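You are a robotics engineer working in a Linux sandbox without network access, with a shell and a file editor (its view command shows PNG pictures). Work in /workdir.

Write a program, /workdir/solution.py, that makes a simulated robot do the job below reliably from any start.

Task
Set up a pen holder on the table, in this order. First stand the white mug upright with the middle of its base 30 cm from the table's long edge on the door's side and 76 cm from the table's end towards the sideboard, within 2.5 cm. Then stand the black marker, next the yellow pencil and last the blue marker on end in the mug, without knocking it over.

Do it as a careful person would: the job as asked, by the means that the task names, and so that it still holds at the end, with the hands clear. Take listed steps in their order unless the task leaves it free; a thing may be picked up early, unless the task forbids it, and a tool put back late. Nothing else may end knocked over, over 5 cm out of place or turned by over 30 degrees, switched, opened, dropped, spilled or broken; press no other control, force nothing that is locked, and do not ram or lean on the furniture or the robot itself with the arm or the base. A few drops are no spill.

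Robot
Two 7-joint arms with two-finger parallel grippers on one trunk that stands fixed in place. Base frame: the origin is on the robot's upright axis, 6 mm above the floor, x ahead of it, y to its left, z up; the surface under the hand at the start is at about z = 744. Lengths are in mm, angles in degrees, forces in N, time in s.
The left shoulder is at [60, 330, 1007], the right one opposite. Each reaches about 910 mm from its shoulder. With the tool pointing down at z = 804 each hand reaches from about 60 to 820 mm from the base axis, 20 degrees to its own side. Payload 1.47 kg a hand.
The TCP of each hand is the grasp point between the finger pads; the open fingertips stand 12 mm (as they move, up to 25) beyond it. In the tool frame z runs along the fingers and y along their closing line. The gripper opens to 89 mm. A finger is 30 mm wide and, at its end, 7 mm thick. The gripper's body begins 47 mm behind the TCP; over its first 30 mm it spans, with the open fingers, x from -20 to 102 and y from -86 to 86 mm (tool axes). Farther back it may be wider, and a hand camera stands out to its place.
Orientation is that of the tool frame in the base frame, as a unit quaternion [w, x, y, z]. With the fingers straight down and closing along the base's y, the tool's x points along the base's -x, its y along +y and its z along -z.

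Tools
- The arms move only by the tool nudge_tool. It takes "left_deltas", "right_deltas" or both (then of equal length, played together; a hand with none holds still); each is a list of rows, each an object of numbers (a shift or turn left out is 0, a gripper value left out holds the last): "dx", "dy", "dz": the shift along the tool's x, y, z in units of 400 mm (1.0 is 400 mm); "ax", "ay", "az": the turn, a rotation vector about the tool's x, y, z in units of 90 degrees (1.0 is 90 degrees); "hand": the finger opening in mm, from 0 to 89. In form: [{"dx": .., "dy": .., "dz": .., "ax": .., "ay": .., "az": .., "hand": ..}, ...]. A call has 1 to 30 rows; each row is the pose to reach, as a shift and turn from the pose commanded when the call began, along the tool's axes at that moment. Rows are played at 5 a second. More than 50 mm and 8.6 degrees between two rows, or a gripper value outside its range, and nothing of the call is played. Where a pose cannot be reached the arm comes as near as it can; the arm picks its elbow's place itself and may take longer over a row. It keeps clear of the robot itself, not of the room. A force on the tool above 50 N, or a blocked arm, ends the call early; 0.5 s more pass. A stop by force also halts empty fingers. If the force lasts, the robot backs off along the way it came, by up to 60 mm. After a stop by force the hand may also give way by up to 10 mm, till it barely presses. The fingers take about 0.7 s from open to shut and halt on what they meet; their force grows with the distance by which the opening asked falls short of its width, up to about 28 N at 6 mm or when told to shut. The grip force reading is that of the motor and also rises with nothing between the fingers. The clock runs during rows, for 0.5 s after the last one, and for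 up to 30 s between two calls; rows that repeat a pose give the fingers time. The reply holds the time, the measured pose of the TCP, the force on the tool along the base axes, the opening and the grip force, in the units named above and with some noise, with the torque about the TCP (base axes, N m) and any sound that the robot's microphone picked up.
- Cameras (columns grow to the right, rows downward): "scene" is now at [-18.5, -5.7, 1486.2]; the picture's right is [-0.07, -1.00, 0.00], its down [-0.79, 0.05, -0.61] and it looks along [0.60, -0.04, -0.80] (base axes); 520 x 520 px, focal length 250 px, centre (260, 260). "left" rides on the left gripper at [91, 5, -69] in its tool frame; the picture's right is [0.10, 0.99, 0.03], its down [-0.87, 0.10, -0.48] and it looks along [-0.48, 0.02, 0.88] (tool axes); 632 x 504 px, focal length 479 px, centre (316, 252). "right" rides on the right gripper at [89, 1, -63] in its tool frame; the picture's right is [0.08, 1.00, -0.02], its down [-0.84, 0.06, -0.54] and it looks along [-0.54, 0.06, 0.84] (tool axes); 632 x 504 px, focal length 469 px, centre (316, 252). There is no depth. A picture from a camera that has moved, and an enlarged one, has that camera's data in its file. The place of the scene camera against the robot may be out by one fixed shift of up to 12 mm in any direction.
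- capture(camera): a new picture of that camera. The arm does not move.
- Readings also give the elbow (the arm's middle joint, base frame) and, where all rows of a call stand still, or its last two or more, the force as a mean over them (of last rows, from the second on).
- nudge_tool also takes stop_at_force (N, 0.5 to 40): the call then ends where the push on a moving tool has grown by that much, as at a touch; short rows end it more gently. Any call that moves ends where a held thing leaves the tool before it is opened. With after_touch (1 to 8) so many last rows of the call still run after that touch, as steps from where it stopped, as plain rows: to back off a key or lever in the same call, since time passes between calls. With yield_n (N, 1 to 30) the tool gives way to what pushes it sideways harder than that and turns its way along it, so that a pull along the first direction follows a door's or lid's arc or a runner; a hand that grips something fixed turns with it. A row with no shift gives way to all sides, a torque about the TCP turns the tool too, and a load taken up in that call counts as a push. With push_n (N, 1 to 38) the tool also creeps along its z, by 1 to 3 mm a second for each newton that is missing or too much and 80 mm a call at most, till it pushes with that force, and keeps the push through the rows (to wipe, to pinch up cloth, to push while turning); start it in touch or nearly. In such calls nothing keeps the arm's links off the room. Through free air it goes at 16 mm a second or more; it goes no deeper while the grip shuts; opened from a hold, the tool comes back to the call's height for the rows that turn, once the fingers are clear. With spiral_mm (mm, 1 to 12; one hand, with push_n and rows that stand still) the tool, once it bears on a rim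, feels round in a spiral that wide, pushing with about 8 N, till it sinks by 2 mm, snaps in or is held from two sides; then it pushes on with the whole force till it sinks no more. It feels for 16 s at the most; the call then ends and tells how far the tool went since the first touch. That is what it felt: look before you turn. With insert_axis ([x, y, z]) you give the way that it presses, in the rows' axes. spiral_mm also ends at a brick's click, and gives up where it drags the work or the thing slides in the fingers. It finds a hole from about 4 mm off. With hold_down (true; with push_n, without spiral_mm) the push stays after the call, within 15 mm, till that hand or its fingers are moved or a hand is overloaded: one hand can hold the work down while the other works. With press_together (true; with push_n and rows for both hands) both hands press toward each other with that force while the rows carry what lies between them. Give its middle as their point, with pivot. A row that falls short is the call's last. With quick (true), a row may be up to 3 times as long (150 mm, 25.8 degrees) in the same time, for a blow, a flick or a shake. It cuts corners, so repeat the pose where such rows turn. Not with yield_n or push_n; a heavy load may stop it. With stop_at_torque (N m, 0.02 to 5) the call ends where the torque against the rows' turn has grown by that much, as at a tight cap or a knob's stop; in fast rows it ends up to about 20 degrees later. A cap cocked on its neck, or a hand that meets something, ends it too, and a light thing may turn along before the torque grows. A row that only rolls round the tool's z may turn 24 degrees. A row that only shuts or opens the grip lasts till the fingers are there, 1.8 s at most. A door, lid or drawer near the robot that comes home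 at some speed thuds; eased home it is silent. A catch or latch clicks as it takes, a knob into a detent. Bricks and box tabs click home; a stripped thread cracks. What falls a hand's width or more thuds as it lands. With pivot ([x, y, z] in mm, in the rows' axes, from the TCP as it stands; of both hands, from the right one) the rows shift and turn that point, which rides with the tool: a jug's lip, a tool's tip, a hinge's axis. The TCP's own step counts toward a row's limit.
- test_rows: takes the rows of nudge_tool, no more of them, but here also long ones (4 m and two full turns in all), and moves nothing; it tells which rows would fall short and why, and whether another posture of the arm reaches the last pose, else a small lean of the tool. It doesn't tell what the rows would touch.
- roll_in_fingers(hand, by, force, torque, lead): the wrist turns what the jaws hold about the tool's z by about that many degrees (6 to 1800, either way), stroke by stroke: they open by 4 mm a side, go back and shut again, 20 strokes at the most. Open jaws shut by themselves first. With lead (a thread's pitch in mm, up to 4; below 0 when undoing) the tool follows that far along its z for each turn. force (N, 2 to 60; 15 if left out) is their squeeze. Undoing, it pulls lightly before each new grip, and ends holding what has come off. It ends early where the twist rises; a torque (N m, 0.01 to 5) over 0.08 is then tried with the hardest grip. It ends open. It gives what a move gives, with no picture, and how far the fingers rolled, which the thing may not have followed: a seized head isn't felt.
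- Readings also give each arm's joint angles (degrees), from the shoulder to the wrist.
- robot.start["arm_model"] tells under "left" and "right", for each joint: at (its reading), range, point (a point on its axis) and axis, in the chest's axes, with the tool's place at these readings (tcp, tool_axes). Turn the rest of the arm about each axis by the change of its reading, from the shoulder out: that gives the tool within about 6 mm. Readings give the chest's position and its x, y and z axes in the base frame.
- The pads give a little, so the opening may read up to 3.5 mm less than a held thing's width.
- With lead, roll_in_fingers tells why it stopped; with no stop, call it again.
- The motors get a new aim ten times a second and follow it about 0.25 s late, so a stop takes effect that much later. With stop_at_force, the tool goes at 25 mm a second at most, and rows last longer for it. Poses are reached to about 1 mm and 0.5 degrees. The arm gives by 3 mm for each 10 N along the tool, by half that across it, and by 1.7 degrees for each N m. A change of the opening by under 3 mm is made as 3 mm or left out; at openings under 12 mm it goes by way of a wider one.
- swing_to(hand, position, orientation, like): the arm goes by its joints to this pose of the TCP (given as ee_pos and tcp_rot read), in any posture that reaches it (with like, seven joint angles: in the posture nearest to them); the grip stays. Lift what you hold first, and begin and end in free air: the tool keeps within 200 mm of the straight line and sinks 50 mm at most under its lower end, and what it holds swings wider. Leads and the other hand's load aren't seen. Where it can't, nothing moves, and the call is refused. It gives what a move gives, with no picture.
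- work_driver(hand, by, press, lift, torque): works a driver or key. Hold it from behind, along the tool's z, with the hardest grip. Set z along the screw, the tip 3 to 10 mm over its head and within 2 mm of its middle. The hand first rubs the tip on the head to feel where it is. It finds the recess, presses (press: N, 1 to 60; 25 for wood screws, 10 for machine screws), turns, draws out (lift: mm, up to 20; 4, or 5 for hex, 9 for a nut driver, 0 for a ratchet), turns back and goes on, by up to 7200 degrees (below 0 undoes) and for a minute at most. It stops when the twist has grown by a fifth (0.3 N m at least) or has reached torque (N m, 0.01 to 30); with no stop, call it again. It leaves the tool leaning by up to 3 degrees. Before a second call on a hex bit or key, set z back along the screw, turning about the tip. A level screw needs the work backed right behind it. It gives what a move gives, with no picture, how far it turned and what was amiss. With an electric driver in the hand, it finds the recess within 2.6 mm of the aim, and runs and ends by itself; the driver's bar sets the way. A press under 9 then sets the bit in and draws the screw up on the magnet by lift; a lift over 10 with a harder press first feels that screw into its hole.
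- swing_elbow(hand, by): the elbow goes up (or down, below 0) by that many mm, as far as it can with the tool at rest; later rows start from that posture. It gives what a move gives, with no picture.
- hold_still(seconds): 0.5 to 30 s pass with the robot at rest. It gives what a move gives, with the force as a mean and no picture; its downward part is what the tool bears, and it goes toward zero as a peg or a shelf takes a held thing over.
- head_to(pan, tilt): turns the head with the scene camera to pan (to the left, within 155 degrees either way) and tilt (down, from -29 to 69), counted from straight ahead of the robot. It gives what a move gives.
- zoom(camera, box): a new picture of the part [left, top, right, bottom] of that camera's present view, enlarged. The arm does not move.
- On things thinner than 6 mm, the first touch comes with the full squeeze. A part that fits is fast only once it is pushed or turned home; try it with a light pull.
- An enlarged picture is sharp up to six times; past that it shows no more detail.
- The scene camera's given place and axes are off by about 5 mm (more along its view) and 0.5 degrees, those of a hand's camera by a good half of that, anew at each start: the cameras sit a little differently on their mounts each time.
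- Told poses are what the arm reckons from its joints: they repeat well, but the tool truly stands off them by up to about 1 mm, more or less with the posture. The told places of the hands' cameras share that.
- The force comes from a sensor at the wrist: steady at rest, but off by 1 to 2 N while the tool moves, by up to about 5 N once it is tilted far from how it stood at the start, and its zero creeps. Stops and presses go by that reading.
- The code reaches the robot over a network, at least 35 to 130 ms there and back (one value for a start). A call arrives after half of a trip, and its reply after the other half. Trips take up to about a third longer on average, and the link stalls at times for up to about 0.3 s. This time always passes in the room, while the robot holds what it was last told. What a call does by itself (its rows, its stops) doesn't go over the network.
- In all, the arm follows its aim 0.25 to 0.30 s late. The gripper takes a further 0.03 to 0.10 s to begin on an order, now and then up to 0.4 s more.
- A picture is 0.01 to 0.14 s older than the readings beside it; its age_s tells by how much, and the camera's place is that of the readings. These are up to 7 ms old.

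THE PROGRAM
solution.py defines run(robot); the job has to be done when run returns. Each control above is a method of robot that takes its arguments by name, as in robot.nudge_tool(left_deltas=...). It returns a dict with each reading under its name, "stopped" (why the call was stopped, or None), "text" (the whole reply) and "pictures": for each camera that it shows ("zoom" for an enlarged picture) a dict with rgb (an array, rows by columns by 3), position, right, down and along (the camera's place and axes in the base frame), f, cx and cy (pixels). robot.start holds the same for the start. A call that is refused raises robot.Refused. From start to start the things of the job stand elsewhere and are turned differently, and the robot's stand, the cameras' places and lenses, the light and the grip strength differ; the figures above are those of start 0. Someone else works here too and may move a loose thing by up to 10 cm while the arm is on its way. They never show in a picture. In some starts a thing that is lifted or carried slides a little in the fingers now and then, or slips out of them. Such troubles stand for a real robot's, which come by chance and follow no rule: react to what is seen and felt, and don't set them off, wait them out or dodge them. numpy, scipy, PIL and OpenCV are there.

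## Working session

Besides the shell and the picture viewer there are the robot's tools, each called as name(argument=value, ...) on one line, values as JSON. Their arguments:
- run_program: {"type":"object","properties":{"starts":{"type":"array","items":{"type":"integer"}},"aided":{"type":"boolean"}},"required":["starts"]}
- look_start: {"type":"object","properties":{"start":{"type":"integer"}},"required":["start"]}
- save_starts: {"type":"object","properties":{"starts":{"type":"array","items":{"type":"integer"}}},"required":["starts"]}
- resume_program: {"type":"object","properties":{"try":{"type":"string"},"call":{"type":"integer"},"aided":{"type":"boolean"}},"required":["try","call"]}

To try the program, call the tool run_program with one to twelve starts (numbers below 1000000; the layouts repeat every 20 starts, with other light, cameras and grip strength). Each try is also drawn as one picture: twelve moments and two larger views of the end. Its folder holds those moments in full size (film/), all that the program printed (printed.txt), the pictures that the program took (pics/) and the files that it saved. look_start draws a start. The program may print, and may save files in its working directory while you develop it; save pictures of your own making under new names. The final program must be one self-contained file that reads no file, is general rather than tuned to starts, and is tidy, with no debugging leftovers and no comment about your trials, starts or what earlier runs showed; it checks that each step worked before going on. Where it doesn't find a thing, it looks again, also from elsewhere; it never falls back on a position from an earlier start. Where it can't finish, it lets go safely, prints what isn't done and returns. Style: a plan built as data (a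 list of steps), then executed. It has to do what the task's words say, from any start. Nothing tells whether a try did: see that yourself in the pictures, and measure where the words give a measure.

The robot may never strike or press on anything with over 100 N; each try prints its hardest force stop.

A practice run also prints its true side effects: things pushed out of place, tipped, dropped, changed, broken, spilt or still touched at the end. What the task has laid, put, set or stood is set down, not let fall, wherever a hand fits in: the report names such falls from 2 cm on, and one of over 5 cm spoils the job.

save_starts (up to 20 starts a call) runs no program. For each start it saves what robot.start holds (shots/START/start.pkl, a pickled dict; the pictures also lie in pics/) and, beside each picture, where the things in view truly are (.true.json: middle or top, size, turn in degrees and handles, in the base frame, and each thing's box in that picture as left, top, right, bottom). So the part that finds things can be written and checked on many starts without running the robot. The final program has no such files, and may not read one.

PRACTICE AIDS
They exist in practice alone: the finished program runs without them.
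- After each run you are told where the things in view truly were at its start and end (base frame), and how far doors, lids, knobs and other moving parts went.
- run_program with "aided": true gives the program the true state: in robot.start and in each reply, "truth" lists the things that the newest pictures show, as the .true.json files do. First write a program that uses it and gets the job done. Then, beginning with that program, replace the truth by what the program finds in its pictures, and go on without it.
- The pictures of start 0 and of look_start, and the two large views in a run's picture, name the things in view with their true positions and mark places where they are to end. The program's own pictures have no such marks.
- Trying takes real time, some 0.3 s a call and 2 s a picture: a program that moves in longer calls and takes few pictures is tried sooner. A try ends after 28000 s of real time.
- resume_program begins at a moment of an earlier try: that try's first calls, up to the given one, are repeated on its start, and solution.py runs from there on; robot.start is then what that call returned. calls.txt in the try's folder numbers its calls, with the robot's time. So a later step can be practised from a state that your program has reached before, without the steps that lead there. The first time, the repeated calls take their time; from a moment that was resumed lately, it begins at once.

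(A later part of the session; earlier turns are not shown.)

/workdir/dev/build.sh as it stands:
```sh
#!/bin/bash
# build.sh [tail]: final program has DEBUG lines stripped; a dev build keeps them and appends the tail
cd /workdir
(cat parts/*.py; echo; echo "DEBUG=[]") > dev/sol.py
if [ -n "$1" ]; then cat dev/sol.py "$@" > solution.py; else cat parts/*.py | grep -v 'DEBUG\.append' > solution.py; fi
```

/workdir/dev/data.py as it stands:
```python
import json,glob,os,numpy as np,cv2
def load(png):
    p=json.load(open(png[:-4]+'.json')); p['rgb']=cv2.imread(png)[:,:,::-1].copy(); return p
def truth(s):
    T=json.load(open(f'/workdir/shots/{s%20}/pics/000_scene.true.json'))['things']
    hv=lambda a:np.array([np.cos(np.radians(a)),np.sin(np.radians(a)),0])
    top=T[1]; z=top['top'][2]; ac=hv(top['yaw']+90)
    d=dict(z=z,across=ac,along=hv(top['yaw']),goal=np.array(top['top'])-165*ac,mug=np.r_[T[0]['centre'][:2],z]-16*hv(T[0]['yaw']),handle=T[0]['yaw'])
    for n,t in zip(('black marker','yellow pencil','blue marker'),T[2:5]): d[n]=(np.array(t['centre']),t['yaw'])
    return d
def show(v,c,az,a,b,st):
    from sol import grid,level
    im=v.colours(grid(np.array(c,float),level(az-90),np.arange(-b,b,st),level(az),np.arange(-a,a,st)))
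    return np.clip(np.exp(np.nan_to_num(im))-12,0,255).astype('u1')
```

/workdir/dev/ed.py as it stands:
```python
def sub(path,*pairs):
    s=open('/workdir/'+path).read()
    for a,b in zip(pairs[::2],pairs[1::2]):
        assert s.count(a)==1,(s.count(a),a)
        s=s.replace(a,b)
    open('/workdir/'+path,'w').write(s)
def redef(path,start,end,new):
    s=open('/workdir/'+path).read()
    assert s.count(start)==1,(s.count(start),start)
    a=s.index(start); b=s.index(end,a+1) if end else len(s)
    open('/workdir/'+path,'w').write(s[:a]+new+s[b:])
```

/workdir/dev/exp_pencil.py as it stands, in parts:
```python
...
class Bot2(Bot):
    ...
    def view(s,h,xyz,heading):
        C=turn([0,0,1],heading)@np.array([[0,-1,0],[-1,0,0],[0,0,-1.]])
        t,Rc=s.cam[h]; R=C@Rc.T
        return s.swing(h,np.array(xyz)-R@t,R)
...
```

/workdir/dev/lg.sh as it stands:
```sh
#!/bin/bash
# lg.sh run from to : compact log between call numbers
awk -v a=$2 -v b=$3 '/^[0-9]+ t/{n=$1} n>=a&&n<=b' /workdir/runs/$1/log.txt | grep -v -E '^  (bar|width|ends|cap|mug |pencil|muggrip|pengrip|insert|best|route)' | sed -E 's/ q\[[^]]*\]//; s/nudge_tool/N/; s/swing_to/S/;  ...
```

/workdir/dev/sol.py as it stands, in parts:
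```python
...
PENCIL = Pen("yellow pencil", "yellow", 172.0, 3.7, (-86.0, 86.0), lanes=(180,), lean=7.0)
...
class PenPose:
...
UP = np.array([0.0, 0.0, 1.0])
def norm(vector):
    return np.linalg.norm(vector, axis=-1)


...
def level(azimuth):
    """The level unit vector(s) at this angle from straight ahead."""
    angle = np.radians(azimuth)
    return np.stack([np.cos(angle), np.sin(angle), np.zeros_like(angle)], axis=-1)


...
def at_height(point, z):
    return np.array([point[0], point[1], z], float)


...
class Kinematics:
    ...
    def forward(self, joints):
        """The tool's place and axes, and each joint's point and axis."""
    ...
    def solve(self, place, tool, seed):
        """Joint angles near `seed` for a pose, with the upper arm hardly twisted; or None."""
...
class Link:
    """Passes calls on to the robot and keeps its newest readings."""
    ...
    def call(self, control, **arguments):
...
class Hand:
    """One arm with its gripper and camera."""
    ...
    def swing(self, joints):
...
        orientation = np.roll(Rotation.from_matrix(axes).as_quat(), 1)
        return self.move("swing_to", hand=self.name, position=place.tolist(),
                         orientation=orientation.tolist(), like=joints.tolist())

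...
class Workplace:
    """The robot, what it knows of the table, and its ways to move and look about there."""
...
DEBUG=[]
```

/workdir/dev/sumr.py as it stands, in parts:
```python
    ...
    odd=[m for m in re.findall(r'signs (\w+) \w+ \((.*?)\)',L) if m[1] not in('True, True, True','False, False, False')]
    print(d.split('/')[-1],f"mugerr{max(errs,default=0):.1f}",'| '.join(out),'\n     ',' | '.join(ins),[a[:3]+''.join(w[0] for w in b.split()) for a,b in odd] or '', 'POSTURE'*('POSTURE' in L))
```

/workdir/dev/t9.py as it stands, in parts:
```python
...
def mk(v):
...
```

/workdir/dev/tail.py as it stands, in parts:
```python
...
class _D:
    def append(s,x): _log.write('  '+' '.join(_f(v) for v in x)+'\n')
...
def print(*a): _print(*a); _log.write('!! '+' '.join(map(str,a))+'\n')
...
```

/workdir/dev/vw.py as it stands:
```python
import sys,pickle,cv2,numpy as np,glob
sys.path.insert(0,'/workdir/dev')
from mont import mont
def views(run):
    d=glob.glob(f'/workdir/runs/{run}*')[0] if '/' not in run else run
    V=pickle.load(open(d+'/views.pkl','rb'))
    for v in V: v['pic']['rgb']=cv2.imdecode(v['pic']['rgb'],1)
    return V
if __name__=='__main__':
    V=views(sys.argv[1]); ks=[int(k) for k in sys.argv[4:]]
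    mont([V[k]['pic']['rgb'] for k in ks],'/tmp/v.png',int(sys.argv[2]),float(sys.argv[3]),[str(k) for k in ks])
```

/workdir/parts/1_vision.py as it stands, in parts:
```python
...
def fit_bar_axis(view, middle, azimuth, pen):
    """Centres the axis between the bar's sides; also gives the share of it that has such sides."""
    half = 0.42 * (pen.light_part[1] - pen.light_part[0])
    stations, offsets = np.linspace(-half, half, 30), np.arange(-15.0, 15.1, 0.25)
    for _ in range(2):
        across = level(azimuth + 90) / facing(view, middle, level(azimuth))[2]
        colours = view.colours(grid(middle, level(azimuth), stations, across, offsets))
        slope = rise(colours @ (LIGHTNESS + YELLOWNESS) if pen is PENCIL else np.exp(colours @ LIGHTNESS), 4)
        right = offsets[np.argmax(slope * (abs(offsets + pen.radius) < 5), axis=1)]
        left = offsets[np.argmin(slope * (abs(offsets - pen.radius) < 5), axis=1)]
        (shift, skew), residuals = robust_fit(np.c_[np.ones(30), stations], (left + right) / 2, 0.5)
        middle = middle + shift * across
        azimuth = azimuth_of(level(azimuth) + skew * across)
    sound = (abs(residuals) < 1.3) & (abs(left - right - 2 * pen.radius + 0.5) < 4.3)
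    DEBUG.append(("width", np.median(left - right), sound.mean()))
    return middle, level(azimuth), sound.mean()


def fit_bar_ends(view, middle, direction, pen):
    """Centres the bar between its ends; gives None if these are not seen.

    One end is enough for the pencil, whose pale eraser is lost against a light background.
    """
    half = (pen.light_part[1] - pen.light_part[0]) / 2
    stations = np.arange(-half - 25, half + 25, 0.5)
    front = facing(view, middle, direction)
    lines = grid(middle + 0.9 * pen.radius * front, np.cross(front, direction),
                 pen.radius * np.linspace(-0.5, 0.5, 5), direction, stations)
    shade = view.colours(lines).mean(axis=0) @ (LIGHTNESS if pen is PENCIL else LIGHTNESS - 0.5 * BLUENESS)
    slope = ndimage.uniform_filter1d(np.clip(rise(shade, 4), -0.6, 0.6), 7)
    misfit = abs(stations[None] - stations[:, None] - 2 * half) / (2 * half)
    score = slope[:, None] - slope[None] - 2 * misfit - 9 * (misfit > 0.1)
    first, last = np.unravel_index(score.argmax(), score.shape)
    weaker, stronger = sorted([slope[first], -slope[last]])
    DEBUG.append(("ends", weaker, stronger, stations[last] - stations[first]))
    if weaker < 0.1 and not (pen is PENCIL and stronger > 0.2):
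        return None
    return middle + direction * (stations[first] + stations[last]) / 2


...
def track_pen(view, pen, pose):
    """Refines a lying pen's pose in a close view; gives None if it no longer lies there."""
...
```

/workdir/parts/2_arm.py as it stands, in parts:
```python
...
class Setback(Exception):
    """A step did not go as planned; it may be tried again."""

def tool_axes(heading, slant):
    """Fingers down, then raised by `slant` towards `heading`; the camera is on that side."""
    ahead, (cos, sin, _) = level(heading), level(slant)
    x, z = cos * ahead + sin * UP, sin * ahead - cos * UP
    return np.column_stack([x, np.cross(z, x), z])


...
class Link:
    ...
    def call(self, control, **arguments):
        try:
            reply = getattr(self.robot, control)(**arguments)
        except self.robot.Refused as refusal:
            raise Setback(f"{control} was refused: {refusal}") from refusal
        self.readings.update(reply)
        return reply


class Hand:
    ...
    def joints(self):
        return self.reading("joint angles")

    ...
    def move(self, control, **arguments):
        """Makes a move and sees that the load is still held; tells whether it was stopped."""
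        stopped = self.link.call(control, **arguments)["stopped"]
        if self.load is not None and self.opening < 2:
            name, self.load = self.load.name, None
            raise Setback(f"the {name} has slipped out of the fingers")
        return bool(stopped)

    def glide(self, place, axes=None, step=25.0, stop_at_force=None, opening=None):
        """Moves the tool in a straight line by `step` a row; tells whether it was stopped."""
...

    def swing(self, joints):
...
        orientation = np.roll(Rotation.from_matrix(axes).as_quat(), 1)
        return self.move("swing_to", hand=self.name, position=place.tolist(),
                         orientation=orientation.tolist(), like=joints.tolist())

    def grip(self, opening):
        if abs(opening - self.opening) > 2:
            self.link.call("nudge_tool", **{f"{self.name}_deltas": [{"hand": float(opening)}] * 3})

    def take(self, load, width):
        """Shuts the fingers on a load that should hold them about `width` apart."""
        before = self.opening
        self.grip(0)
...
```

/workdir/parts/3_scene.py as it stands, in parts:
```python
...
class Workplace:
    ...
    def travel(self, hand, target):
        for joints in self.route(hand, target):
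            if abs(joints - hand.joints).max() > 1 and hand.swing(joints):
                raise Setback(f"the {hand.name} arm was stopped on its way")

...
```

```bash
cd /workdir && sed -i 's/(abs(left - right - 2 \* pen.radius + 0.5) < 4.3)/(abs(left - right - 2 * pen.radius) < 4.5)/' parts/1_vision.py && dev/build.sh dev/tail.py && cat > dev/t11.py <<'E'
import sys,glob,re,numpy as np
sys.path.insert(0,'/workdir/dev')
import sol
from sol import *
from t9 import mk
from vw import views
for d in sorted(sum((glob.glob(f'/workdir/runs/{a}*') for a in sys.argv[1:]),[])):
    V=views(d); s=''
    for k in re.findall(r'view(\d+)[^\n]*\n(?:  (?:width|ends)[^\n]*\n)*  track',open(d+'/log.txt').read()):
        v=V[int(k)]; tcp=np.array(v['read'][v['cam']+'_ee_pos'])
        T=[t for t in v['truth'] if t['name']!='enamel mug']
        if not T: continue
        t=min(T,key=lambda t:norm((t['centre']-tcp)[:2]))
        if t['name']!='pencil': continue
        sol.DEBUG.clear(); m=np.array(t['centre']); p=track_pen(mk(v),PENCIL,PenPose(m+2*level(t['yaw']+90),level(t['yaw']+1)))
        s+=' None' if p is None else f" {(p.middle-m)@level(t['yaw']+90):.1f}/{(p.middle-m)@level(t['yaw']):.0f}(w{sol.DEBUG[0][1]:.1f} {sol.DEBUG[0][2]:.1f})"
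    if s: print(d[-11:],s)
E
python3 dev/t11.py 010 011 012; python3 dev/t8.py 010 011 012 | grep FALSE
```

```text
/010_start1  -1.8/-3(w8.5 1.0) -1.1/-2(w8.5 1.0)
/010_start2  2.0/0(w8.2 1.0) 2.0/1(w8.2 0.8)
/010_start3  -1.3/-1(w8.5 1.0) -1.3/-1(w8.0 0.9) -1.9/-1(w8.5 1.0) -2.0/-1(w8.0 0.9)
/010_start4  -3.3/-2(w8.5 1.0) -2.7/-0(w7.8 0.8)
/010_start5  1.8/1(w8.8 1.0) 2.1/0(w8.8 0.9)
/010_start6  1.3/-0(w8.2 1.0) 1.1/-2(w8.0 0.9)
/010_start7  0.1/-1(w8.6 1.0) 0.1/-2(w8.5 0.9)
011_start10  3.3/-6(w8.0 1.0) 2.7/0(w7.5 0.8)
011_start12  -2.3/-5(w8.2 0.9) -2.1/-5(w8.0 0.7)
011_start13  4.9/-1(w8.2 0.8) 4.6/-2(w8.0 0.6)
011_start14  -0.3/-1(w8.0 1.0) -0.4/-0(w7.8 0.9)
011_start15  5.3/1(w8.2 1.0) 4.8/1(w8.0 1.0)
011_start17  2.5/-2(w8.5 1.0) 2.0/-3(w8.0 1.0)
011_start18  4.0/-2(w8.0 1.0) 3.6/-1(w8.0 1.0)
011_start19  -0.2/1(w8.9 1.0) -0.4/4(w8.5 1.0)
/011_start8  0.3/-0(w9.0 1.0) 0.6/-2(w8.5 1.0)
012_start15  -1.5/2(w8.9 1.0) -1.2/5(w8.5 0.9)
012_start16  2.5/2(w7.8 1.0) 2.5/1(w8.0 1.0) 2.1/3(w8.0 1.0) 2.4/2(w8.2 0.8)
012_start17  2.2/-2(w8.8 1.0) 2.4/-3(w8.5 1.0)
012_start18  3.6/-2(w8.2 1.0) 3.4/-1(w8.4 1.0)
012_start19  -0.4/1(w9.0 1.0) -0.3/3(w8.8 1.0)
/012_start6  1.2/-0(w8.2 1.0) 1.0/-2(w8.0 0.9)
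/012_start9  2.3/2(w8.6 1.0) 3.3/-26(w8.5 1.0) 3.1/3(w7.5 0.7) 3.5/6(w6.5 0.6) 3.1/-0(w8.8 1.0) 2.9/3(w8.2 0.9)
FALSE 012_start11 15 zoom yellow [565. 177.] [0.83 0.07 0.07 0.11]
FALSE 012_start11 24 zoom yellow [565. 177.] [0.83 0.07 0.07 0.11]
FALSE 012_start11 51 zoom yellow [565. 177.] [0.83 0.07 0.07 0.14]
```

```bash
cd /workdir && sed -i 's/stronger > 0.2)/stronger > 0.35)/' parts/1_vision.py && dev/build.sh dev/tail.py && python3 dev/t8.py 012_start11 012_start17| grep -v MISS;  python3 dev/t10.py | head -4
```

```text
44 cases
('marker pen', False) 175 [-6.48 -4.84 -0.85  2.72  5.47] flipped 0
('pencil', False) 58 [-7.   -4.86  0.13  3.2   4.5 ] flipped 0
('marker pen', True) 53 [-11.77 -11.5   -0.6   11.02  15.11] flipped 0
('pencil', True) 29 [-14.7  -14.46  -2.06   4.17   7.75] flipped 0
```

run_program(starts=[11,0,1,2,3,4,5,7], aided=true)

```text
start 11: the program ran to its end; ended at 332 s after 213 calls; force stops 0; side effects: none; picture: runs/013_start11/film.png
truly, at the start (base frame, mm): enamel mug middle [430.0, -326.0, 787.0], turned 11.0 degrees; table top top [806.0, -128.0, 747.0], turned -97.0 degrees; marker pen middle [472.0, 52.0, 756.0], turned -95.0 degrees; pencil middle [502.0, 208.0, 751.0], turned -24.0 degrees; marker pen middle [487.0, -131.0, 756.0], turned 102.0 degrees; lighter gas slide middle [594.0, -447.0, 770.0], slid to 0.1 (shut 0.0, open 12.0); long gas lighter middle [570.0, -465.0, 758.0], turned -111.0 degrees; lighter trigger middle [576.0, -446.0, 757.0], slid to -0.0 (shut 0.0, open 8.0)
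truly, at the end (base frame, mm): enamel mug middle [655.0, -104.0, 787.0], turned 12.0 degrees; marker pen middle [670.0, -106.0, 818.0], turned 9.0 degrees; pencil middle [606.0, -106.0, 837.0], turned 0.0 degrees; marker pen middle [626.0, -82.0, 819.0], turned 119.0 degrees; ruler middle [405.0, -636.0, 749.0], turned -74.0 degrees; snuffer cup middle [587.0, -706.0, 794.0], turned -97.0 degrees; water bottle middle [605.0, -809.0, 854.0], turned -87.0 degrees; lighter trigger middle [576.0, -446.0, 757.0], slid to -0.0 (shut 0.0, open 8.0)
truly, parts that move: lighter gas slide slides from 0 (shut) to 12 (open) mm: 0.1 at the start, 0.1 to 0.1 on the way, 0.1 at the end; lighter trigger slides from 0 (shut) to 8 (open) mm: -0 at the start, -0 to -0 on the way, -0 at the end; kitchen scale tare button slides from 0 (shut) to 2 (open) mm: -0 at the start, -0 to -0 on the way, -0 at the end; dial turns from 0 (shut) to 355 (open) degrees: 0 at the start, 0 to 0 on the way, 0 at the end; red strip turns from 0 (shut) to -41 (open) degrees: -0.2 at the start, -0.2 to -0.2 on the way, -0.2 at the end; red strip turns from 0 (shut) to -41 (open) degrees: -0.3 at the start, -0.3 to -0.3 on the way, -0.3 at the end; red strip turns from 0 (shut) to -41 (open) degrees: -0.2 at the start, -0.3 to -0.2 on the way, -0.3 at the end; red strip turns from 0 (shut) to -41 (open) degrees: -0.2 at the start, -0.2 to -0.2 on the way, -0.2 at the end
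The pen holder is set up.

start 0: the program ran to its end; ended at 365 s after 229 calls; force stops 0; side effects: none; picture: runs/013_start0/film.png
truly, at the start (base frame, mm): enamel mug middle [486.0, -273.0, 784.0], turned -11.0 degrees; table top top [807.0, -67.0, 744.0], turned -92.0 degrees; marker pen middle [429.0, 256.0, 753.0], turned -33.0 degrees; pencil middle [486.0, -23.0, 748.0], turned 0.0 degrees; marker pen middle [363.0, -284.0, 753.0], turned -100.0 degrees
truly, at the end (base frame, mm): enamel mug middle [659.0, -63.0, 784.0], turned -13.0 degrees; marker pen middle [673.0, -60.0, 816.0], turned -1.0 degrees; pencil middle [624.0, -70.0, 812.0], turned 34.0 degrees; marker pen middle [633.0, -34.0, 816.0], turned -69.0 degrees; ruler middle [413.0, -566.0, 746.0], turned -72.0 degrees; lid middle [625.0, -770.0, 954.0], turned -55.0 degrees; water bottle middle [625.0, -770.0, 851.0], turned -55.0 degrees
truly, parts that move: dial turns from 0 (shut) to 355 (open) degrees: 0 at the start, 0 to 0 on the way, 0 at the end; lighter trigger slides from 0 (shut) to 8 (open) mm: -0 at the start, -0 to -0 on the way, -0 at the end; lighter gas slide slides from 0 (shut) to 12 (open) mm: 0.1 at the start, 0.1 to 0.1 on the way, 0.1 at the end; red strip turns from 0 (shut) to -41 (open) degrees: -0.2 at the start, -0.2 to -0.2 on the way, -0.2 at the end; red strip turns from 0 (shut) to -41 (open) degrees: -0.2 at the start, -0.2 to -0.2 on the way, -0.2 at the end; red strip turns from 0 (shut) to -41 (open) degrees: -0.2 at the start, -0.2 to -0.2 on the way, -0.2 at the end; red strip turns from 0 (shut) to -41 (open) degrees: -0.3 at the start, -0.3 to -0.3 on the way, -0.3 at the end; red strip turns from 0 (shut) to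 -41 (open) degrees: 0.1 at the start, 0.1 to 0.1 on the way, 0.1 at the end
Setback: the mug is no longer where it was seen.
The pen holder is set up.

start 1: the program ran to its end; ended at 344 s after 231 calls; force stops 0; side effects: none; picture: runs/013_start1/film.png
truly, at the start (base frame, mm): enamel mug middle [584.0, -281.0, 787.0], turned 8.0 degrees; table top top [857.0, -148.0, 747.0], turned -97.0 degrees; marker pen middle [477.0, 144.0, 756.0], turned 83.0 degrees; pencil middle [621.0, 145.0, 751.0], turned 25.0 degrees; marker pen middle [556.0, -24.0, 756.0], turned 171.0 degrees
truly, at the end (base frame, mm): enamel mug middle [707.0, -127.0, 787.0], turned 8.0 degrees; table top top [857.0, -148.0, 747.0], turned -97.0 degrees; marker pen middle [714.0, -113.0, 819.0], turned -149.0 degrees; pencil middle [656.0, -130.0, 836.0], turned -2.0 degrees; marker pen middle [692.0, -158.0, 819.0], turned -91.0 degrees; ruler middle [465.0, -604.0, 748.0], turned -97.0 degrees; lid middle [655.0, -828.0, 957.0], turned -87.0 degrees
truly, parts that move: lighter trigger slides from 0 (shut) to 8 (open) mm: -0 at the start, -0 to -0 on the way, -0 at the end; lighter gas slide slides from 0 (shut) to 12 (open) mm: 0.1 at the start, 0.1 to 0.1 on the way, 0.1 at the end; dial turns from 0 (shut) to 355 (open) degrees: 0 at the start, 0 to 0 on the way, 0 at the end; red strip turns from 0 (shut) to -41 (open) degrees: 0.7 at the start, 0.7 to 0.7 on the way, 0.7 at the end; red strip turns from 0 (shut) to -41 (open) degrees: 0.7 at the start, 0.7 to 0.7 on the way, 0.7 at the end; red strip turns from 0 (shut) to -41 (open) degrees: -0 at the start, -0 to -0 on the way, -0 at the end; red strip turns from 0 (shut) to -41 (open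) degrees: 0 at the start, 0 to 0 on the way, 0 at the end; red strip turns from 0 (shut) to -41 (open) degrees: 1.1 at the start, 1.1 to 1.1 on the way, 1.1 at the end
Setback: the mug is no longer where it was seen.
The pen holder is set up.

start 2: the program ran to its end; ended at 359 s after 234 calls; force stops 0; side effects: none; picture: runs/013_start2/film.png
truly, at the start (base frame, mm): enamel mug middle [632.0, -214.0, 793.0], turned 9.0 degrees; table top top [885.0, 16.0, 754.0], turned -87.0 degrees; marker pen middle [525.0, 35.0, 763.0], turned 118.0 degrees; pencil middle [793.0, 251.0, 757.0], turned -175.0 degrees; marker pen middle [486.0, -173.0, 763.0], turned -36.0 degrees; ruler middle [565.0, -541.0, 755.0], turned -90.0 degrees; pliers middle [741.0, 305.0, 761.0], turned -2.0 degrees
truly, at the end (base frame, mm): enamel mug middle [733.0, 9.0, 793.0], turned 8.0 degrees; table top top [885.0, 16.0, 754.0], turned -87.0 degrees; marker pen middle [741.0, -7.0, 825.0], turned 142.0 degrees; pencil middle [729.0, -17.0, 822.0], turned -84.0 degrees; marker pen middle [707.0, 34.0, 825.0], turned -70.0 degrees; ruler middle [565.0, -541.0, 755.0], turned -90.0 degrees
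truly, parts that move: dial turns from 0 (shut) to 355 (open) degrees: 0 at the start, 0 to 0.4 on the way, 0.4 at the end; lighter trigger slides from 0 (shut) to 8 (open) mm: -0 at the start, -0 to -0 on the way, -0 at the end; lighter gas slide slides from 0 (shut) to 12 (open) mm: 0.1 at the start, 0.1 to 0.1 on the way, 0.1 at the end; B-marked fuel tab turns from 0 (shut) to 100 (open) degrees: 0 at the start, 0 to 0 on the way, 0 at the end; red strip turns from 0 (shut) to -41 (open) degrees: -0.3 at the start, -0.3 to -0.3 on the way, -0.3 at the end; red strip turns from 0 (shut) to -41 (open) degrees: 0.1 at the start, 0.1 to 0.1 on the way, 0.1 at the end; red strip turns from 0 (shut) to -41 (open) degrees: -0.2 at the start, -0.2 to -0.2 on the way, -0.2 at the end; red strip turns from 0 (shut) to -41 (open) degrees: -0.2 at the start, -0.2 to -0.2 on the way, -0.2 at the end
Setback: the mug is no longer where it was seen.
The pen holder is set up.

start 3: the program ran to its end; ended at 505 s after 331 calls; force stops 0; side effects: none; picture: runs/013_start3/film.png
truly, at the start (base frame, mm): enamel mug middle [415.0, -98.0, 796.0], turned -8.0 degrees; table top top [814.0, -24.0, 756.0], turned -92.0 degrees; marker pen middle [615.0, 155.0, 766.0], turned 1.0 degrees; pencil middle [479.0, 220.0, 760.0], turned 166.0 degrees; marker pen middle [516.0, 40.0, 766.0], turned -45.0 degrees; sanding block middle [637.0, 438.0, 771.0], turned -43.0 degrees
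truly, at the end (base frame, mm): enamel mug middle [667.0, -23.0, 796.0], turned -11.0 degrees; marker pen middle [681.0, -19.0, 828.0], turned -180.0 degrees; pencil middle [651.0, -45.0, 826.0], turned -108.0 degrees; marker pen middle [637.0, 5.0, 828.0], turned -55.0 degrees; ruler middle [464.0, -514.0, 758.0], turned -92.0 degrees; lid middle [673.0, -721.0, 966.0], turned -82.0 degrees; safety goggles middle [648.0, 638.0, 796.0], turned -75.0 degrees
truly, parts that move: lighter trigger slides from 0 (shut) to 8 (open) mm: -0 at the start, -0 to -0 on the way, -0 at the end; lighter gas slide slides from 0 (shut) to 12 (open) mm: 0.1 at the start, 0.1 to 0.1 on the way, 0.1 at the end; kitchen scale tare button slides from 0 (shut) to 2 (open) mm: -0 at the start, -0 to -0 on the way, -0 at the end; dial turns from 0 (shut) to 355 (open) degrees: 0 at the start, 0 to 0 on the way, 0 at the end; red strip turns from 0 (shut) to -41 (open) degrees: -0.2 at the start, -0.2 to -0.2 on the way, -0.2 at the end; red strip turns from 0 (shut) to -41 (open) degrees: -0.2 at the start, -0.2 to -0.2 on the way, -0.2 at the end; red strip turns from 0 (shut) to -41 (open) degrees: -0.2 at the start, -0.2 to -0.2 on the way, -0.2 at the end; red strip turns from 0 (shut) to -41 (open) degrees: -0.2 at the start, -0.2 to -0.2 on the way, -0.2 at the end
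Setback: swing_to was refused: it found no way there; nothing moved.
Setback: the black marker has slipped out of the fingers.
Setback: the fingers did not get hold of the yellow pencil.
Setback: the yellow pencil has slipped out of the fingers.
Setback: the yellow pencil has slipped out of the fingers.
The pen holder is set up.

start 4: the program ran to its end; ended at 315 s after 206 calls; force stops 0; side effects: none; picture: runs/013_start4/film.png
truly, at the start (base frame, mm): enamel mug middle [478.0, -205.0, 787.0], turned 21.0 degrees; table top top [865.0, 128.0, 747.0], turned -84.0 degrees; marker pen middle [486.0, 461.0, 756.0], turned 21.0 degrees; pencil middle [613.0, 440.0, 751.0], turned -77.0 degrees; marker pen middle [505.0, 105.0, 756.0], turned -5.0 degrees
truly, at the end (base frame, mm): enamel mug middle [714.0, 113.0, 787.0], turned 20.0 degrees; table top top [865.0, 128.0, 747.0], turned -84.0 degrees; marker pen middle [724.0, 93.0, 819.0], turned 136.0 degrees; pencil middle [664.0, 108.0, 836.0], turned -4.0 degrees; marker pen middle [687.0, 83.0, 819.0], turned 74.0 degrees; safety goggles middle [631.0, 721.0, 785.0], turned -55.0 degrees
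truly, parts that move: dial turns from 0 (shut) to 355 (open) degrees: 0 at the start, 0 to 0 on the way, 0 at the end; lighter gas slide slides from 0 (shut) to 12 (open) mm: 0.1 at the start, 0.1 to 0.1 on the way, 0.1 at the end; lighter trigger slides from 0 (shut) to 8 (open) mm: -0 at the start, -0 to -0 on the way, -0 at the end; red strip turns from 0 (shut) to -41 (open) degrees: -0.3 at the start, -0.3 to -0.3 on the way, -0.3 at the end; red strip turns from 0 (shut) to -41 (open) degrees: -0.2 at the start, -0.2 to -0.2 on the way, -0.2 at the end; red strip turns from 0 (shut) to -41 (open) degrees: 0.1 at the start, 0.1 to 0.1 on the way, 0.1 at the end; red strip turns from 0 (shut) to -41 (open) degrees: 0.2 at the start, 0.2 to 0.2 on the way, 0.2 at the end; red strip turns from 0 (shut) to -41 (open) degrees: -0.2 at the start, -0.2 to -0.2 on the way, -0.2 at the end
The pen holder is set up.

start 5: the program ran to its end; ended at 373 s after 245 calls; force stops 0; side effects: none; picture: runs/013_start5/film.png
truly, at the start (base frame, mm): enamel mug middle [565.0, -303.0, 793.0], turned -10.0 degrees; table top top [846.0, -138.0, 753.0], turned -96.0 degrees; marker pen middle [416.0, -63.0, 762.0], turned 76.0 degrees; pencil middle [598.0, 256.0, 757.0], turned 13.0 degrees; marker pen middle [446.0, -366.0, 762.0], turned -102.0 degrees
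truly, at the end (base frame, mm): enamel mug middle [699.0, -128.0, 793.0], turned -16.0 degrees; table top top [846.0, -138.0, 753.0], turned -96.0 degrees; marker pen middle [702.0, -143.0, 823.0], turned 104.0 degrees; pencil middle [684.0, -147.0, 820.0], turned 72.0 degrees; marker pen middle [669.0, -148.0, 824.0], turned 69.0 degrees; ruler middle [489.0, -560.0, 754.0], turned -123.0 degrees; snuffer cup middle [578.0, -725.0, 801.0], turned -67.0 degrees
truly, parts that move: lighter trigger slides from 0 (shut) to 8 (open) mm: -0 at the start, -0 to -0 on the way, -0 at the end; lighter gas slide slides from 0 (shut) to 12 (open) mm: 0.1 at the start, 0.1 to 0.1 on the way, 0.1 at the end; dial turns from 0 (shut) to 355 (open) degrees: 0 at the start, 0 to 0.1 on the way, 0.1 at the end; red strip turns from 0 (shut) to -41 (open) degrees: 0 at the start, 0 to 0 on the way, 0 at the end; red strip turns from 0 (shut) to -41 (open) degrees: 1.1 at the start, 1.1 to 1.1 on the way, 1.1 at the end; red strip turns from 0 (shut) to -41 (open) degrees: 0.7 at the start, 0.7 to 0.7 on the way, 0.7 at the end; B-marked fuel tab turns from 0 (shut) to 100 (open) degrees: 0 at the start, 0 to 0 on the way, 0 at the end; red strip turns from 0 (shut) to -41 (open) degrees: 1.1 at the start, 1.1 to 1.1 on the way, 1.1 at the end
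Setback: swing_to was refused: it found no way there; nothing moved.
The pen holder is set up.

start 7: the program ran to its end; ended at 424 s after 277 calls; force stops 0; side effects: none; picture: runs/013_start7/film.png
truly, at the start (base frame, mm): enamel mug middle [448.0, -322.0, 784.0], turned 7.0 degrees; table top top [809.0, -39.0, 744.0], turned -90.0 degrees; marker pen middle [407.0, 240.0, 753.0], turned -12.0 degrees; pencil middle [539.0, 311.0, 747.0], turned -57.0 degrees; marker pen middle [445.0, -75.0, 753.0], turned 19.0 degrees; sanding block middle [651.0, 409.0, 759.0], turned -50.0 degrees
truly, at the end (base frame, mm): enamel mug middle [662.0, -40.0, 784.0], turned 3.0 degrees; marker pen middle [676.0, -41.0, 815.0], turned -173.0 degrees; pencil middle [611.0, -40.0, 832.0], turned 6.0 degrees; marker pen middle [635.0, -16.0, 815.0], turned -63.0 degrees; ruler middle [475.0, -539.0, 745.0], turned -90.0 degrees; safety goggles middle [622.0, 620.0, 778.0], turned -53.0 degrees; lid middle [690.0, -739.0, 954.0], turned -80.0 degrees
truly, parts that move: lighter trigger slides from 0 (shut) to 8 (open) mm: -0 at the start, -0 to -0 on the way, -0 at the end; lighter gas slide slides from 0 (shut) to 12 (open) mm: 0.1 at the start, 0.1 to 0.1 on the way, 0.1 at the end; dial turns from 0 (shut) to 355 (open) degrees: 0 at the start, 0 to 0 on the way, 0 at the end; red strip turns from 0 (shut) to -41 (open) degrees: -0.2 at the start, -0.2 to -0.2 on the way, -0.2 at the end; red strip turns from 0 (shut) to -41 (open) degrees: 0.2 at the start, 0.2 to 0.2 on the way, 0.2 at the end; red strip turns from 0 (shut) to -41 (open) degrees: -0.2 at the start, -0.2 to -0.2 on the way, -0.2 at the end; red strip turns from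 0 (shut) to -40 (open) degrees: -0 at the start, -0 to -0 on the way, -0 at the end; B-marked fuel tab turns from 0 (shut) to 100 (open) degrees: 0 at the start, 0 to 0 on the way, 0 at the end
Setback: the black marker has slipped out of the fingers.
Setback: swing_to was refused: it found no way there; nothing moved.
The pen holder is set up.
```

```bash
cd /workdir && python3 dev/sumr.py 013; for s in 3 5 7; do echo == $s; grep -v -E '^  (bar|width|ends|cap|mug |pencil|muggrip|best)' runs/013_start$s/log.txt | grep -B5 -A3 'refused' | cut -c1-170; done
```

```text
013_start0 mugerr2.3 m137@-1 | m136@-1 p130@-151 | m136@-1 p130@-151 m138@112  
      90/0 a-0.7 s90/90 f0.2 | -90/180 a-1.7 s95/94 f-1.8 | -90/120 a1.0 s82/82 f1.3  
013_start1 mugerr2.7 m138@34 | m138@34 p171@180 | m138@35 p171@-179 m137@-88  
      75/30 a3.2 s63/63 f2. | -90/180 a0.4 s93/93 f-0.4 | 75/270 a1.1 s72/72 f-0.8  
013_start2 mugerr2.7 m138@-30 | m138@-30 p172@-179 | m138@-30 p131@-64 m138@110  
      90/330 a1.7 s80/80 f2.3 | -90/180 a-0.6 s95/95 f0.9 | 60/120 a1.1 s68/67 f3.2  
013_start3 mugerr1.5 m138@2 | m138@2 p133@-91 | m138@2 p133@-91 m138@120  
      -90/0 a-5.9 s82/82 f0.8 | 90/180 a2.1 s97/97 f0.8 | 60/120 a1.7 s77/77 f3.  
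013_start4 mugerr2.3 m137@-30 | m137@-30 p171@179 | m137@-30 p171@179 m137@-116  
      -90/330 a0.3 s77/77 f2.3 | -90/180 a0.5 s95/95 f-0.9 | 90/240 a1.8 s73/73 f-0.5  
013_start5 mugerr3.1 m137@-6 | m137@-8 p172@-179 | m133@-47 p131@-89 m138@-121  
      90/0 a1.6 s83/83 f7.2 | -90/180 a-0.4 s98/98 f0.3 | 90/240 a2.0 s90/90 f2.4 ['blaTFT'] 
013_start7 mugerr3.2 m136@-0 | m136@-0 p171@179 | m136@-0 p171@179 m137@114  
      -90/0 a1.1 s79/79 f2.6 | -90/180 a-0.5 s95/95 f0.9 | -90/120 a0.2 s85/84 f2.7  
013_start11 mugerr1.5 m137@2 | m137@2 p172@178 | m137@2 p172@178 m138@118  
      90/0 a-1.3 s90/90 f0.2 | 90/180 a-0.0 s98/98 f1.3 | -90/120 a-2.4 s77/76 f0.2  
== 3
  insert 60 0 [106.6  16.8  51.8   inf] 99.19 [ 17.  33.   0. 102.  94.  39.  65.]
  insert 75 0 [74.7 16.2 46.9  inf] 100.68 [12. 40. -0. 92. 80. 55. 67.]
  insert 90 0 [42.8 15.9 41.5  inf] 101.78 [ 8. 50. -0. 75. 70. 72. 69.]
  route right 200 2 34.96 38.96
101 t166.2 swing_to right [569.3, 154.4, 1028.9] w16.9 F[0.0, -0.1, -0.5] q[ 48.  32.   2.  70. -24.  61.  56.]
!! Setback: swing_to was refused: it found no way there; nothing moved.
  route right 0 2 35 116.67
102 t169.0 swing_to right [511.7, -20.8, 991.6] w16.9 F[-0.2, 0.2, -0.5] q[ 37.  -0.  -0. 121. -14.  38.  33.]
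103 t170.5 swing_to right [453.3, -197.2, 955.2] w16.9 F[0.0, -0.3, -0.4] q[ 18. -26.   0. 154.   1.  25.  -0.]
== 5
  insert -75 120 [120.6  17.9  14.1   6.5] 92.36 [ 23.  44.   0.  92. 106.  50.  43.]
  insert -90 120 [113.   17.9  16.4   6.5] 93.46 [19. 51.  0. 79. 88. 62. 49.]
  route left 0 1 35 44.85
179 t275.4 swing_to left [483.2, -323.1, 826.8] w16.8 F[0.0, -0.1, -0.3] q[ 50.  64.   4.  48.  22.  52. -62.]
  route left 200 2 16.89 20.89
!! Setback: swing_to was refused: it found no way there; nothing moved.
180 t278.1 nudge_tool left [482.8, -322.0, 881.9] w16.8 F[0.3, -0.3, -0.4] q[ 50.  60.   4.  46.  21.  58. -59.]
  route left 40 2 35 44.14
181 t280.1 swing_to left [481.6, -322.7, 921.1] w16.8 F[0.3, 0.0, 0.0] q[ 50.  60.   4.  40.  20.  64. -57.]
== 7
  insert 90 30 [84.5 14.3 16.7  inf] 100.97 [ 7. 51. -0. 80. 78. 75. 59.]
  route right 0 1 35 39.99
128 t203.9 swing_to right [485.0, 249.7, 816.5] w16.7 F[-0.2, 0.0, -0.4] q[ 58.  57.  -1.  58. -16.  60.  76.]
  route right 160 2 34.96 38.96
129 t206.0 swing_to right [485.2, 249.4, 976.3] w16.7 F[0.2, -0.2, -0.3] q[ 59.  62.  -0.  24. -14.  89.  69.]
!! Setback: swing_to was refused: it found no way there; nothing moved.
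  route right 0 2 35 105.73
130 t208.8 swing_to right [471.8, 14.0, 958.2] w16.7 F[-0.6, -0.1, -0.5] q[ 39.   6.   4. 114. -10.  50.  43.]
131 t211.3 swing_to right [458.9, -220.1, 940.4] w16.7 F[-0.1, -0.1, -0.3] q[ 15. -18.   0. 145.   0.  39.   0.]
```

```bash
cd /workdir && for s in 3 5 7; do grep -n -i -B1 -A1 'refus' runs/013_start$s/calls.txt | cut -c1-400; done; sed -n 100,104p runs/013_start3/calls.txt | cut -c1-300
```

```text
100 162.5 s nudge_tool
101 166.2 s swing_to
102 169.0 s swing_to
103 170.5 s swing_to
104 172.2 s nudge_tool
```

```bash
cd /workdir && cat > dev/x1.py <<'E'

np.set_printoptions(precision=0, suppress=True)
def run(robot):
    work=Workplace.__new__(Workplace); link=Link(robot)
    import pickle
    st=link.readings
    if 'arm_model' not in st: print('no model'); return
    link.readings['pictures']={}
    link.readings['pictures']=link.call('capture',camera='right')['pictures']
    hand=Hand(link,'right'); start=hand.joints
    down=np.array([8,50,0,75,70,72,69.]); p,a,_,_=hand.arm.forward(down); target=hand.arm.solve(p+110*UP,a,down)
    here,there=hand.place,p+110*UP
    print(start,target,here,there)
    for share in (0.5,0.45,0.55,0.3,0.7,1.0):
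        j=start+share*(target-start); pl=at_height(here+share*(there-here),here[2])
        j=hand.arm.solve(pl,hand.arm.forward(j)[1],j)
        try:
            hand.swing(j); print(share,j,'ok',hand.joints); hand.swing(start)
        except Setback as e: print(share,j,e)
E
dev/build.sh dev/x1.py
```

```text
(no output)
```

resume_program(try="013_start3", call=101)

```text
start 3: the program ran to its end; ended at 190 s after 13 calls; force stops 0; side effects: none; picture: runs/014_start3/film.png
truly, at the start (base frame, mm): enamel mug middle [415.0, -98.0, 796.0], turned -8.0 degrees; table top top [814.0, -24.0, 756.0], turned -92.0 degrees; marker pen middle [615.0, 155.0, 766.0], turned 1.0 degrees; pencil middle [479.0, 220.0, 760.0], turned 166.0 degrees; marker pen middle [516.0, 40.0, 766.0], turned -45.0 degrees; sanding block middle [637.0, 438.0, 771.0], turned -43.0 degrees
truly, at the end (base frame, mm): enamel mug middle [667.0, -23.0, 796.0], turned -11.0 degrees; table top top [814.0, -24.0, 756.0], turned -92.0 degrees; marker pen middle [619.0, 157.0, 764.0], turned 3.0 degrees; pencil middle [479.0, 220.0, 760.0], turned 166.0 degrees; marker pen middle [516.0, 40.0, 766.0], turned -45.0 degrees; pliers middle [736.0, 282.0, 764.0], turned -18.0 degrees; push pin middle [845.0, 200.0, 761.0], turned 33.0 degrees; sanding block middle [637.0, 438.0, 771.0], turned -43.0 degrees; kitchen scale tare button middle [791.0, 373.0, 776.0], slid to -0.0 (shut 0.0, open 2.0); unpricked can top middle [915.0, 214.0, 774.0], turned -50.0 degrees; safety goggles middle [648.0, 638.0, 796.0], turned -75.0 degrees; sliver of can middle [877.0, 315.0, 757.0], turned 56.0 degrees; dial middle [771.0, -168.0, 804.0], turned to 0.0 degrees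 (shut 0.0, open 355.0)
truly, parts that move: lighter trigger slides from 0 (shut) to 8 (open) mm: -0 at the start, -0 to -0 on the way, -0 at the end; lighter gas slide slides from 0 (shut) to 12 (open) mm: 0.1 at the start, 0.1 to 0.1 on the way, 0.1 at the end; kitchen scale tare button slides from 0 (shut) to 2 (open) mm: -0 at the start, -0 to -0 on the way, -0 at the end; dial turns from 0 (shut) to 355 (open) degrees: 0 at the start, 0 to 0 on the way, 0 at the end; red strip turns from 0 (shut) to -41 (open) degrees: -0.2 at the start, -0.2 to -0.2 on the way, -0.2 at the end; red strip turns from 0 (shut) to -41 (open) degrees: -0.3 at the start, -0.3 to -0.3 on the way, -0.3 at the end; red strip turns from 0 (shut) to -41 (open) degrees: 0.1 at the start, 0.1 to 0.1 on the way, 0.1 at the end; red strip turns from 0 (shut) to -41 (open) degrees: -0.2 at the start, -0.2 to -0.2 on the way, -0.2 at the end
[ 48.  32.   2.  70. -24.  61.  56.] [ 8. 41. -0. 73. 67. 76. 79.] [ 569.  155. 1029.] [689. -41. 988.]
0.5 [27. 47.  0. 41. 21. 88. 74.] ok [26. 47.  2. 42. 19. 87. 74.]
0.45 [29. 47.  0. 41. 17. 87. 71.] ok [29. 46.  1. 42. 16. 86. 71.]
0.55 [25. 47.  0. 42. 25. 88. 76.] ok [24. 48.  2. 42. 24. 88. 76.]
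0.3 [37. 42.  0. 48.  4. 81. 64.] ok [36. 42.  0. 49.  4. 80. 64.]
0.7 [18. 45.  0. 49. 38. 86. 81.] ok [18. 45.  1. 49. 37. 86. 81.]
1.0 [ 7. 39. -0. 70. 66. 78. 83.] ok [ 7. 40.  0. 70. 66. 78. 84.]
```

```bash
cd /workdir && python3 - <<'E'
import sys; sys.path.insert(0,'dev')
from ed import *
sub('parts/2_arm.py','''def tool_axes(''','''class Refusal(Setback):
    """The robot did not take a call, and nothing has moved."""


def tool_axes(''','raise Setback(f"{control} was refused','raise Refusal(f"{control} was refused')
redef('parts/2_arm.py','    def swing(','    def grip(','''    def swing(self, joints):
        """Goes to a posture by the joints, or else in a straight line; tells whether it got there."""
        place, axes, _, _ = self.arm.forward(joints)
        orientation = np.roll(Rotation.from_matrix(axes).as_quat(), 1)
        try:
            stopped = self.move("swing_to", hand=self.name, position=place.tolist(),
                                orientation=orientation.tolist(), like=joints.tolist())
        except Refusal:
            DEBUG.append(("REFUSED", self.name, self.joints.tolist(), place.tolist(), orientation.tolist(), joints.tolist()))
            stopped = self.glide(place, axes)
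        return not stopped and norm(self.place - place) < 15

''')
sub('parts/3_scene.py','> 1 and hand.swing(joints):','> 1 and not hand.swing(joints):')
sub('dev/sumr.py',"'POSTURE'*('POSTURE' in L)","'POSTURE'*('POSTURE' in L),'REFUSED'*('REFUSED' in L)")
E
dev/build.sh dev/tail.py; dev/lg.sh 013_start3 138 250 | grep -v -E 'zoom|signs|capture  scene|inmug' | cut -c1-150 | head -90
```

```text
  above view41
  heldfit [[-5.9,-5.7,-2.2],[-6.0,-5.7,-2.1]] 0.82 0.82
139 t224.6 N left [685.5,1.9,972.6] w16.9 F[-0.8,-1.0,-1.9]
140 t231.4 N left [685.1,1.0,883.3] w16.9 F[-1.2,-0.8,-1.8]
141 t234.3 N left [685.8,1.9,873.7] w16.9 F[-1.4,-0.6,-1.1] STOP touch
  floor [0.4 0.1 0.8]
144 t235.9 N left [684.9,1.9,873.9] w20.9 F[-1.5,-0.5,-1.4]
145 t237.6 N left [690.6,2.0,872.8] w36.4 F[-1.3,-0.6,-1.6]
146 t239.6 N left [696.5,46.9,892.7] w36.4 F[-1.2,-0.5,-1.9]
147 t241.0 N left [697.6,66.8,972.7] w36.4 F[-1.4,-0.8,-1.6]
148 t242.7 S left [649.0,36.0,983.2] w36.4 F[-0.4,-0.5,-1.5]
149 t244.3 S left [599.5,4.4,993.3] w36.4 F[0.1,-0.5,-1.1]
150 t246.0 N left [600.1,5.2,993.0] w88.9 F[0.1,-0.6,-0.8]
151 t246.0 capture  left view44 TRUE ena[667,-23,796]y-11h80 mar[681,-19,828]y-179h138 pen[479,220,760]y166h8 mar[516,40,766]y-45h19
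152 t248.2 S left [492.7,202.9,1017.5] w88.9 F[0.4,-0.3,-0.6]
153 t250.3 S left [387.5,401.2,1042.3] w88.9 F[0.2,-0.3,-0.5]
154 t251.9 S left [279.7,599.3,1066.4] w88.9 F[-0.2,0.1,-0.3]
  standing black marker 0.83 0.75 [13.  3.  4.] [ 42.   2. 136.]
161 t255.4 S left [352.5,412.8,1044.5] w88.9 F[0.0,0.1,-0.6]
162 t257.7 S left [423.8,229.1,1023.1] w88.9 F[0.2,-0.1,-0.8]
163 t257.7 capture  left view51 TRUE ena[667,-23,796]y-11h80 mar[681,-19,828]y-179h138 pen[479,220,760]y166h8 mar[516,40,766]y-45h19
164 t259.6 S left [352.0,414.9,1044.9] w88.9 F[0.4,0.0,-0.5]
165 t261.3 S left [279.5,600.5,1066.6] w88.9 F[0.5,-0.6,-0.3]
166 t263.2 N right [280.0,-600.2,1066.7] w25.6 F[0.1,0.0,-0.3]
167 t265.3 S right [325.7,-321.7,1006.3] w25.6 F[0.1,0.0,-0.2]
168 t267.1 S right [372.4,-43.2,945.5] w25.6 F[0.2,-0.1,-0.5]
169 t268.8 S right [418.4,234.7,885.6] w25.6 F[0.4,0.2,-0.3]
170 t268.8 capture  right view52 TRUE ena[667,-23,796]y-11h80 mar[681,-19,828]y-179h138 pen[479,220,760]y166h8 mar[516,40,766]y-45h19
  track 1.00 [0.1 0.2 0. ] [-1.   0.2  0. ]
171 t272.6 N right [418.3,234.6,815.5] w25.6 F[0.3,-0.2,-0.7]
172 t272.6 capture  right view53 TRUE ena[667,-23,796]y-11h80 mar[681,-19,828]y-179h138 pen[479,220,760]y166h8 mar[516,40,766]y-45h19
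  track 0.73 [0.  0.1 0. ] [0. 0. 0.]
173 t274.1 N right [417.8,235.5,796.3] w25.6 F[0.0,-0.4,-0.5]
174 t276.9 N right [417.9,234.9,785.9] w25.6 F[0.0,-0.1,0.6] STOP touch
  touch [ 0.2 -0.1  0.3]
175 t278.3 N right [417.9,234.8,785.9] w0.0 F[0.0,0.0,-0.1]
!! Setback: the fingers did not get hold of the yellow pencil.
176 t281.2 N right [417.4,234.6,886.3] w0.0 F[0.1,-0.3,-0.3]
177 t283.2 S right [512.6,97.6,936.6] w0.0 F[0.2,-0.2,-0.4]
178 t285.0 S right [607.7,-39.7,986.8] w0.0 F[0.2,-0.2,-0.4]
179 t287.1 N right [607.5,-39.2,987.3] w88.9 F[0.1,-0.6,-0.4]
180 t287.1 capture  right view54 TRUE ena[667,-23,796]y-11h80 mar[681,-19,828]y-179h138 pen[508,134,760]y167h8 mar[516,40,766]y-45h19
181 t290.2 S right [444.2,-319.2,1026.7] w88.9 F[0.2,-0.3,-0.5]
182 t292.8 S right [281.1,-599.7,1066.6] w88.9 F[0.4,0.1,0.1]
  standing black marker 0.82 0.73 [12.  1.  4.] [ 45.   1. 135.]
189 t296.7 S left [368.9,375.7,1044.6] w88.9 F[0.6,-0.2,-0.7]
190 t298.3 S left [456.8,152.1,1022.9] w88.9 F[0.1,-0.4,-0.9]
191 t298.3 capture  left view61 TRUE ena[667,-23,796]y-11h80 mar[681,-19,828]y-179h138 pen[508,134,760]y167h8 mar[516,40,766]y-45h19
192 t300.4 N left [456.6,152.1,1022.8] w25.6 F[0.1,-0.6,-1.0]
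193 t301.9 S left [447.9,148.7,885.6] w25.6 F[0.2,-0.6,-0.8]
194 t301.9 capture  left view62 TRUE ena[667,-23,796]y-11h80 mar[681,-19,828]y-179h138 pen[508,134,760]y167h8 mar[516,40,766]y-45h19
  track 1.00 [-0.1 -0.4  0. ] [-0.2  0.1  0. ]
195 t305.6 N left [447.4,148.7,815.8] w25.6 F[0.2,-0.5,-0.6]
196 t305.6 capture  left view63 TRUE ena[667,-23,796]y-11h80 mar[681,-19,828]y-179h138 pen[508,134,760]y167h8 mar[516,40,766]y-45h19
  track 0.93 [-0.1 -0.4  0. ] [ 4.9 -1.1  0. ]
197 t307.4 N left [451.7,147.2,795.1] w25.6 F[0.4,-0.7,-1.0]
198 t310.1 N left [451.9,146.8,785.9] w25.6 F[0.4,-0.5,-0.2] STOP touch
  touch [-0.1 -0.1  0.3]
199 t311.8 N left [451.8,146.8,785.9] w6.5 F[0.5,-0.7,-0.6]
200 t313.7 N left [452.3,146.8,830.6] w0.0 F[0.4,-0.8,-0.5] STOP stopped in row 5 (left hand): the held thing left the tool; the commanded pose is now
!! Setback: the yellow pencil has slipped out of the fingers.
201 t315.6 N left [452.3,147.0,886.6] w0.0 F[0.4,-0.8,-0.6]
202 t318.3 S left [600.0,5.8,993.2] w0.0 F[-0.1,-0.8,-1.1]
203 t320.1 N left [600.0,5.9,993.2] w88.9 F[0.0,-0.9,-1.0]
204 t320.1 capture  left view64 TRUE ena[667,-23,796]y-11h80 mar[681,-19,828]y-179h138 pen[499,133,760]y167h10 mar[516,40,766]y-45h19
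205 t322.3 S left [493.0,204.9,1016.7] w88.9 F[0.3,-0.3,-0.6]
206 t323.7 S left [386.4,403.1,1042.4] w88.9 F[0.5,-0.5,-0.5]
207 t326.1 S left [281.0,598.8,1067.4] w88.9 F[-0.2,-0.7,-0.5]
  standing black marker 0.83 0.75 [12.  3.  4.] [ 43.   2. 136.]
  standing yellow pencil 0.27 0.00 [33. 15.  4.] [-76.  25. 137.]
214 t330.9 S left [363.7,375.8,1044.8] w88.9 F[0.5,-0.4,-0.7]
215 t332.4 S left [447.2,152.1,1023.1] w88.9 F[0.1,-0.5,-1.2]
216 t332.4 capture  left view71 TRUE ena[667,-23,796]y-11h80 mar[681,-19,828]y-179h138 pen[499,133,760]y167h10 mar[516,40,766]y-45h19
217 t334.5 S left [363.8,376.8,1044.7] w88.9 F[0.3,-0.4,-0.9]
218 t336.3 S left [280.0,600.3,1066.6] w88.9 F[0.4,-0.6,-0.1]
219 t339.1 N right [279.6,-599.8,1066.6] w24.8 F[0.2,-0.2,-0.1]
220 t341.0 S right [334.2,-350.1,1005.9] w24.8 F[0.5,0.0,-0.6]
221 t343.4 S right [389.3,-102.8,945.3] w24.8 F[0.2,0.0,-0.3]
222 t345.1 S right [444.4,145.3,884.4] w24.8 F[0.2,-0.4,-0.3]
223 t345.1 capture  right view72 TRUE ena[667,-23,796]y-11h80 mar[681,-19,828]y-179h138 pen[499,133,760]y167h10 mar[516,40,766]y-45h19
  track 0.80 [0.3 1.3 0. ] [-1.   0.2  0. ]
224 t348.7 N right [444.6,147.9,815.0] w24.8 F[0.1,-0.2,-0.5]
225 t348.7 capture  right view73 TRUE ena[667,-23,796]y-11h80 mar[681,-19,828]y-179h138 pen[499,133,760]y167h10 mar[516,40,766]y-45h19
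  track 0.80 [-0.1 -0.4  0. ] [-0.5  0.1  0. ]
226 t350.4 N right [443.2,146.6,795.0] w24.8 F[0.3,-0.2,-0.2]
227 t353.4 N right [443.1,146.8,784.7] w24.8 F[0.3,-0.5,0.2] STOP touch
  touch [-0.2 -0.1 -0.1]
228 t355.6 N right [443.1,146.8,784.7] w6.8 F[0.2,-0.2,-0.5]
229 t357.3 N right [443.3,147.5,830.1] w6.8 F[0.0,-0.3,-0.3]
230 t359.1 S right [495.2,145.5,829.6] w6.5 F[0.4,-0.4,-0.2]
```

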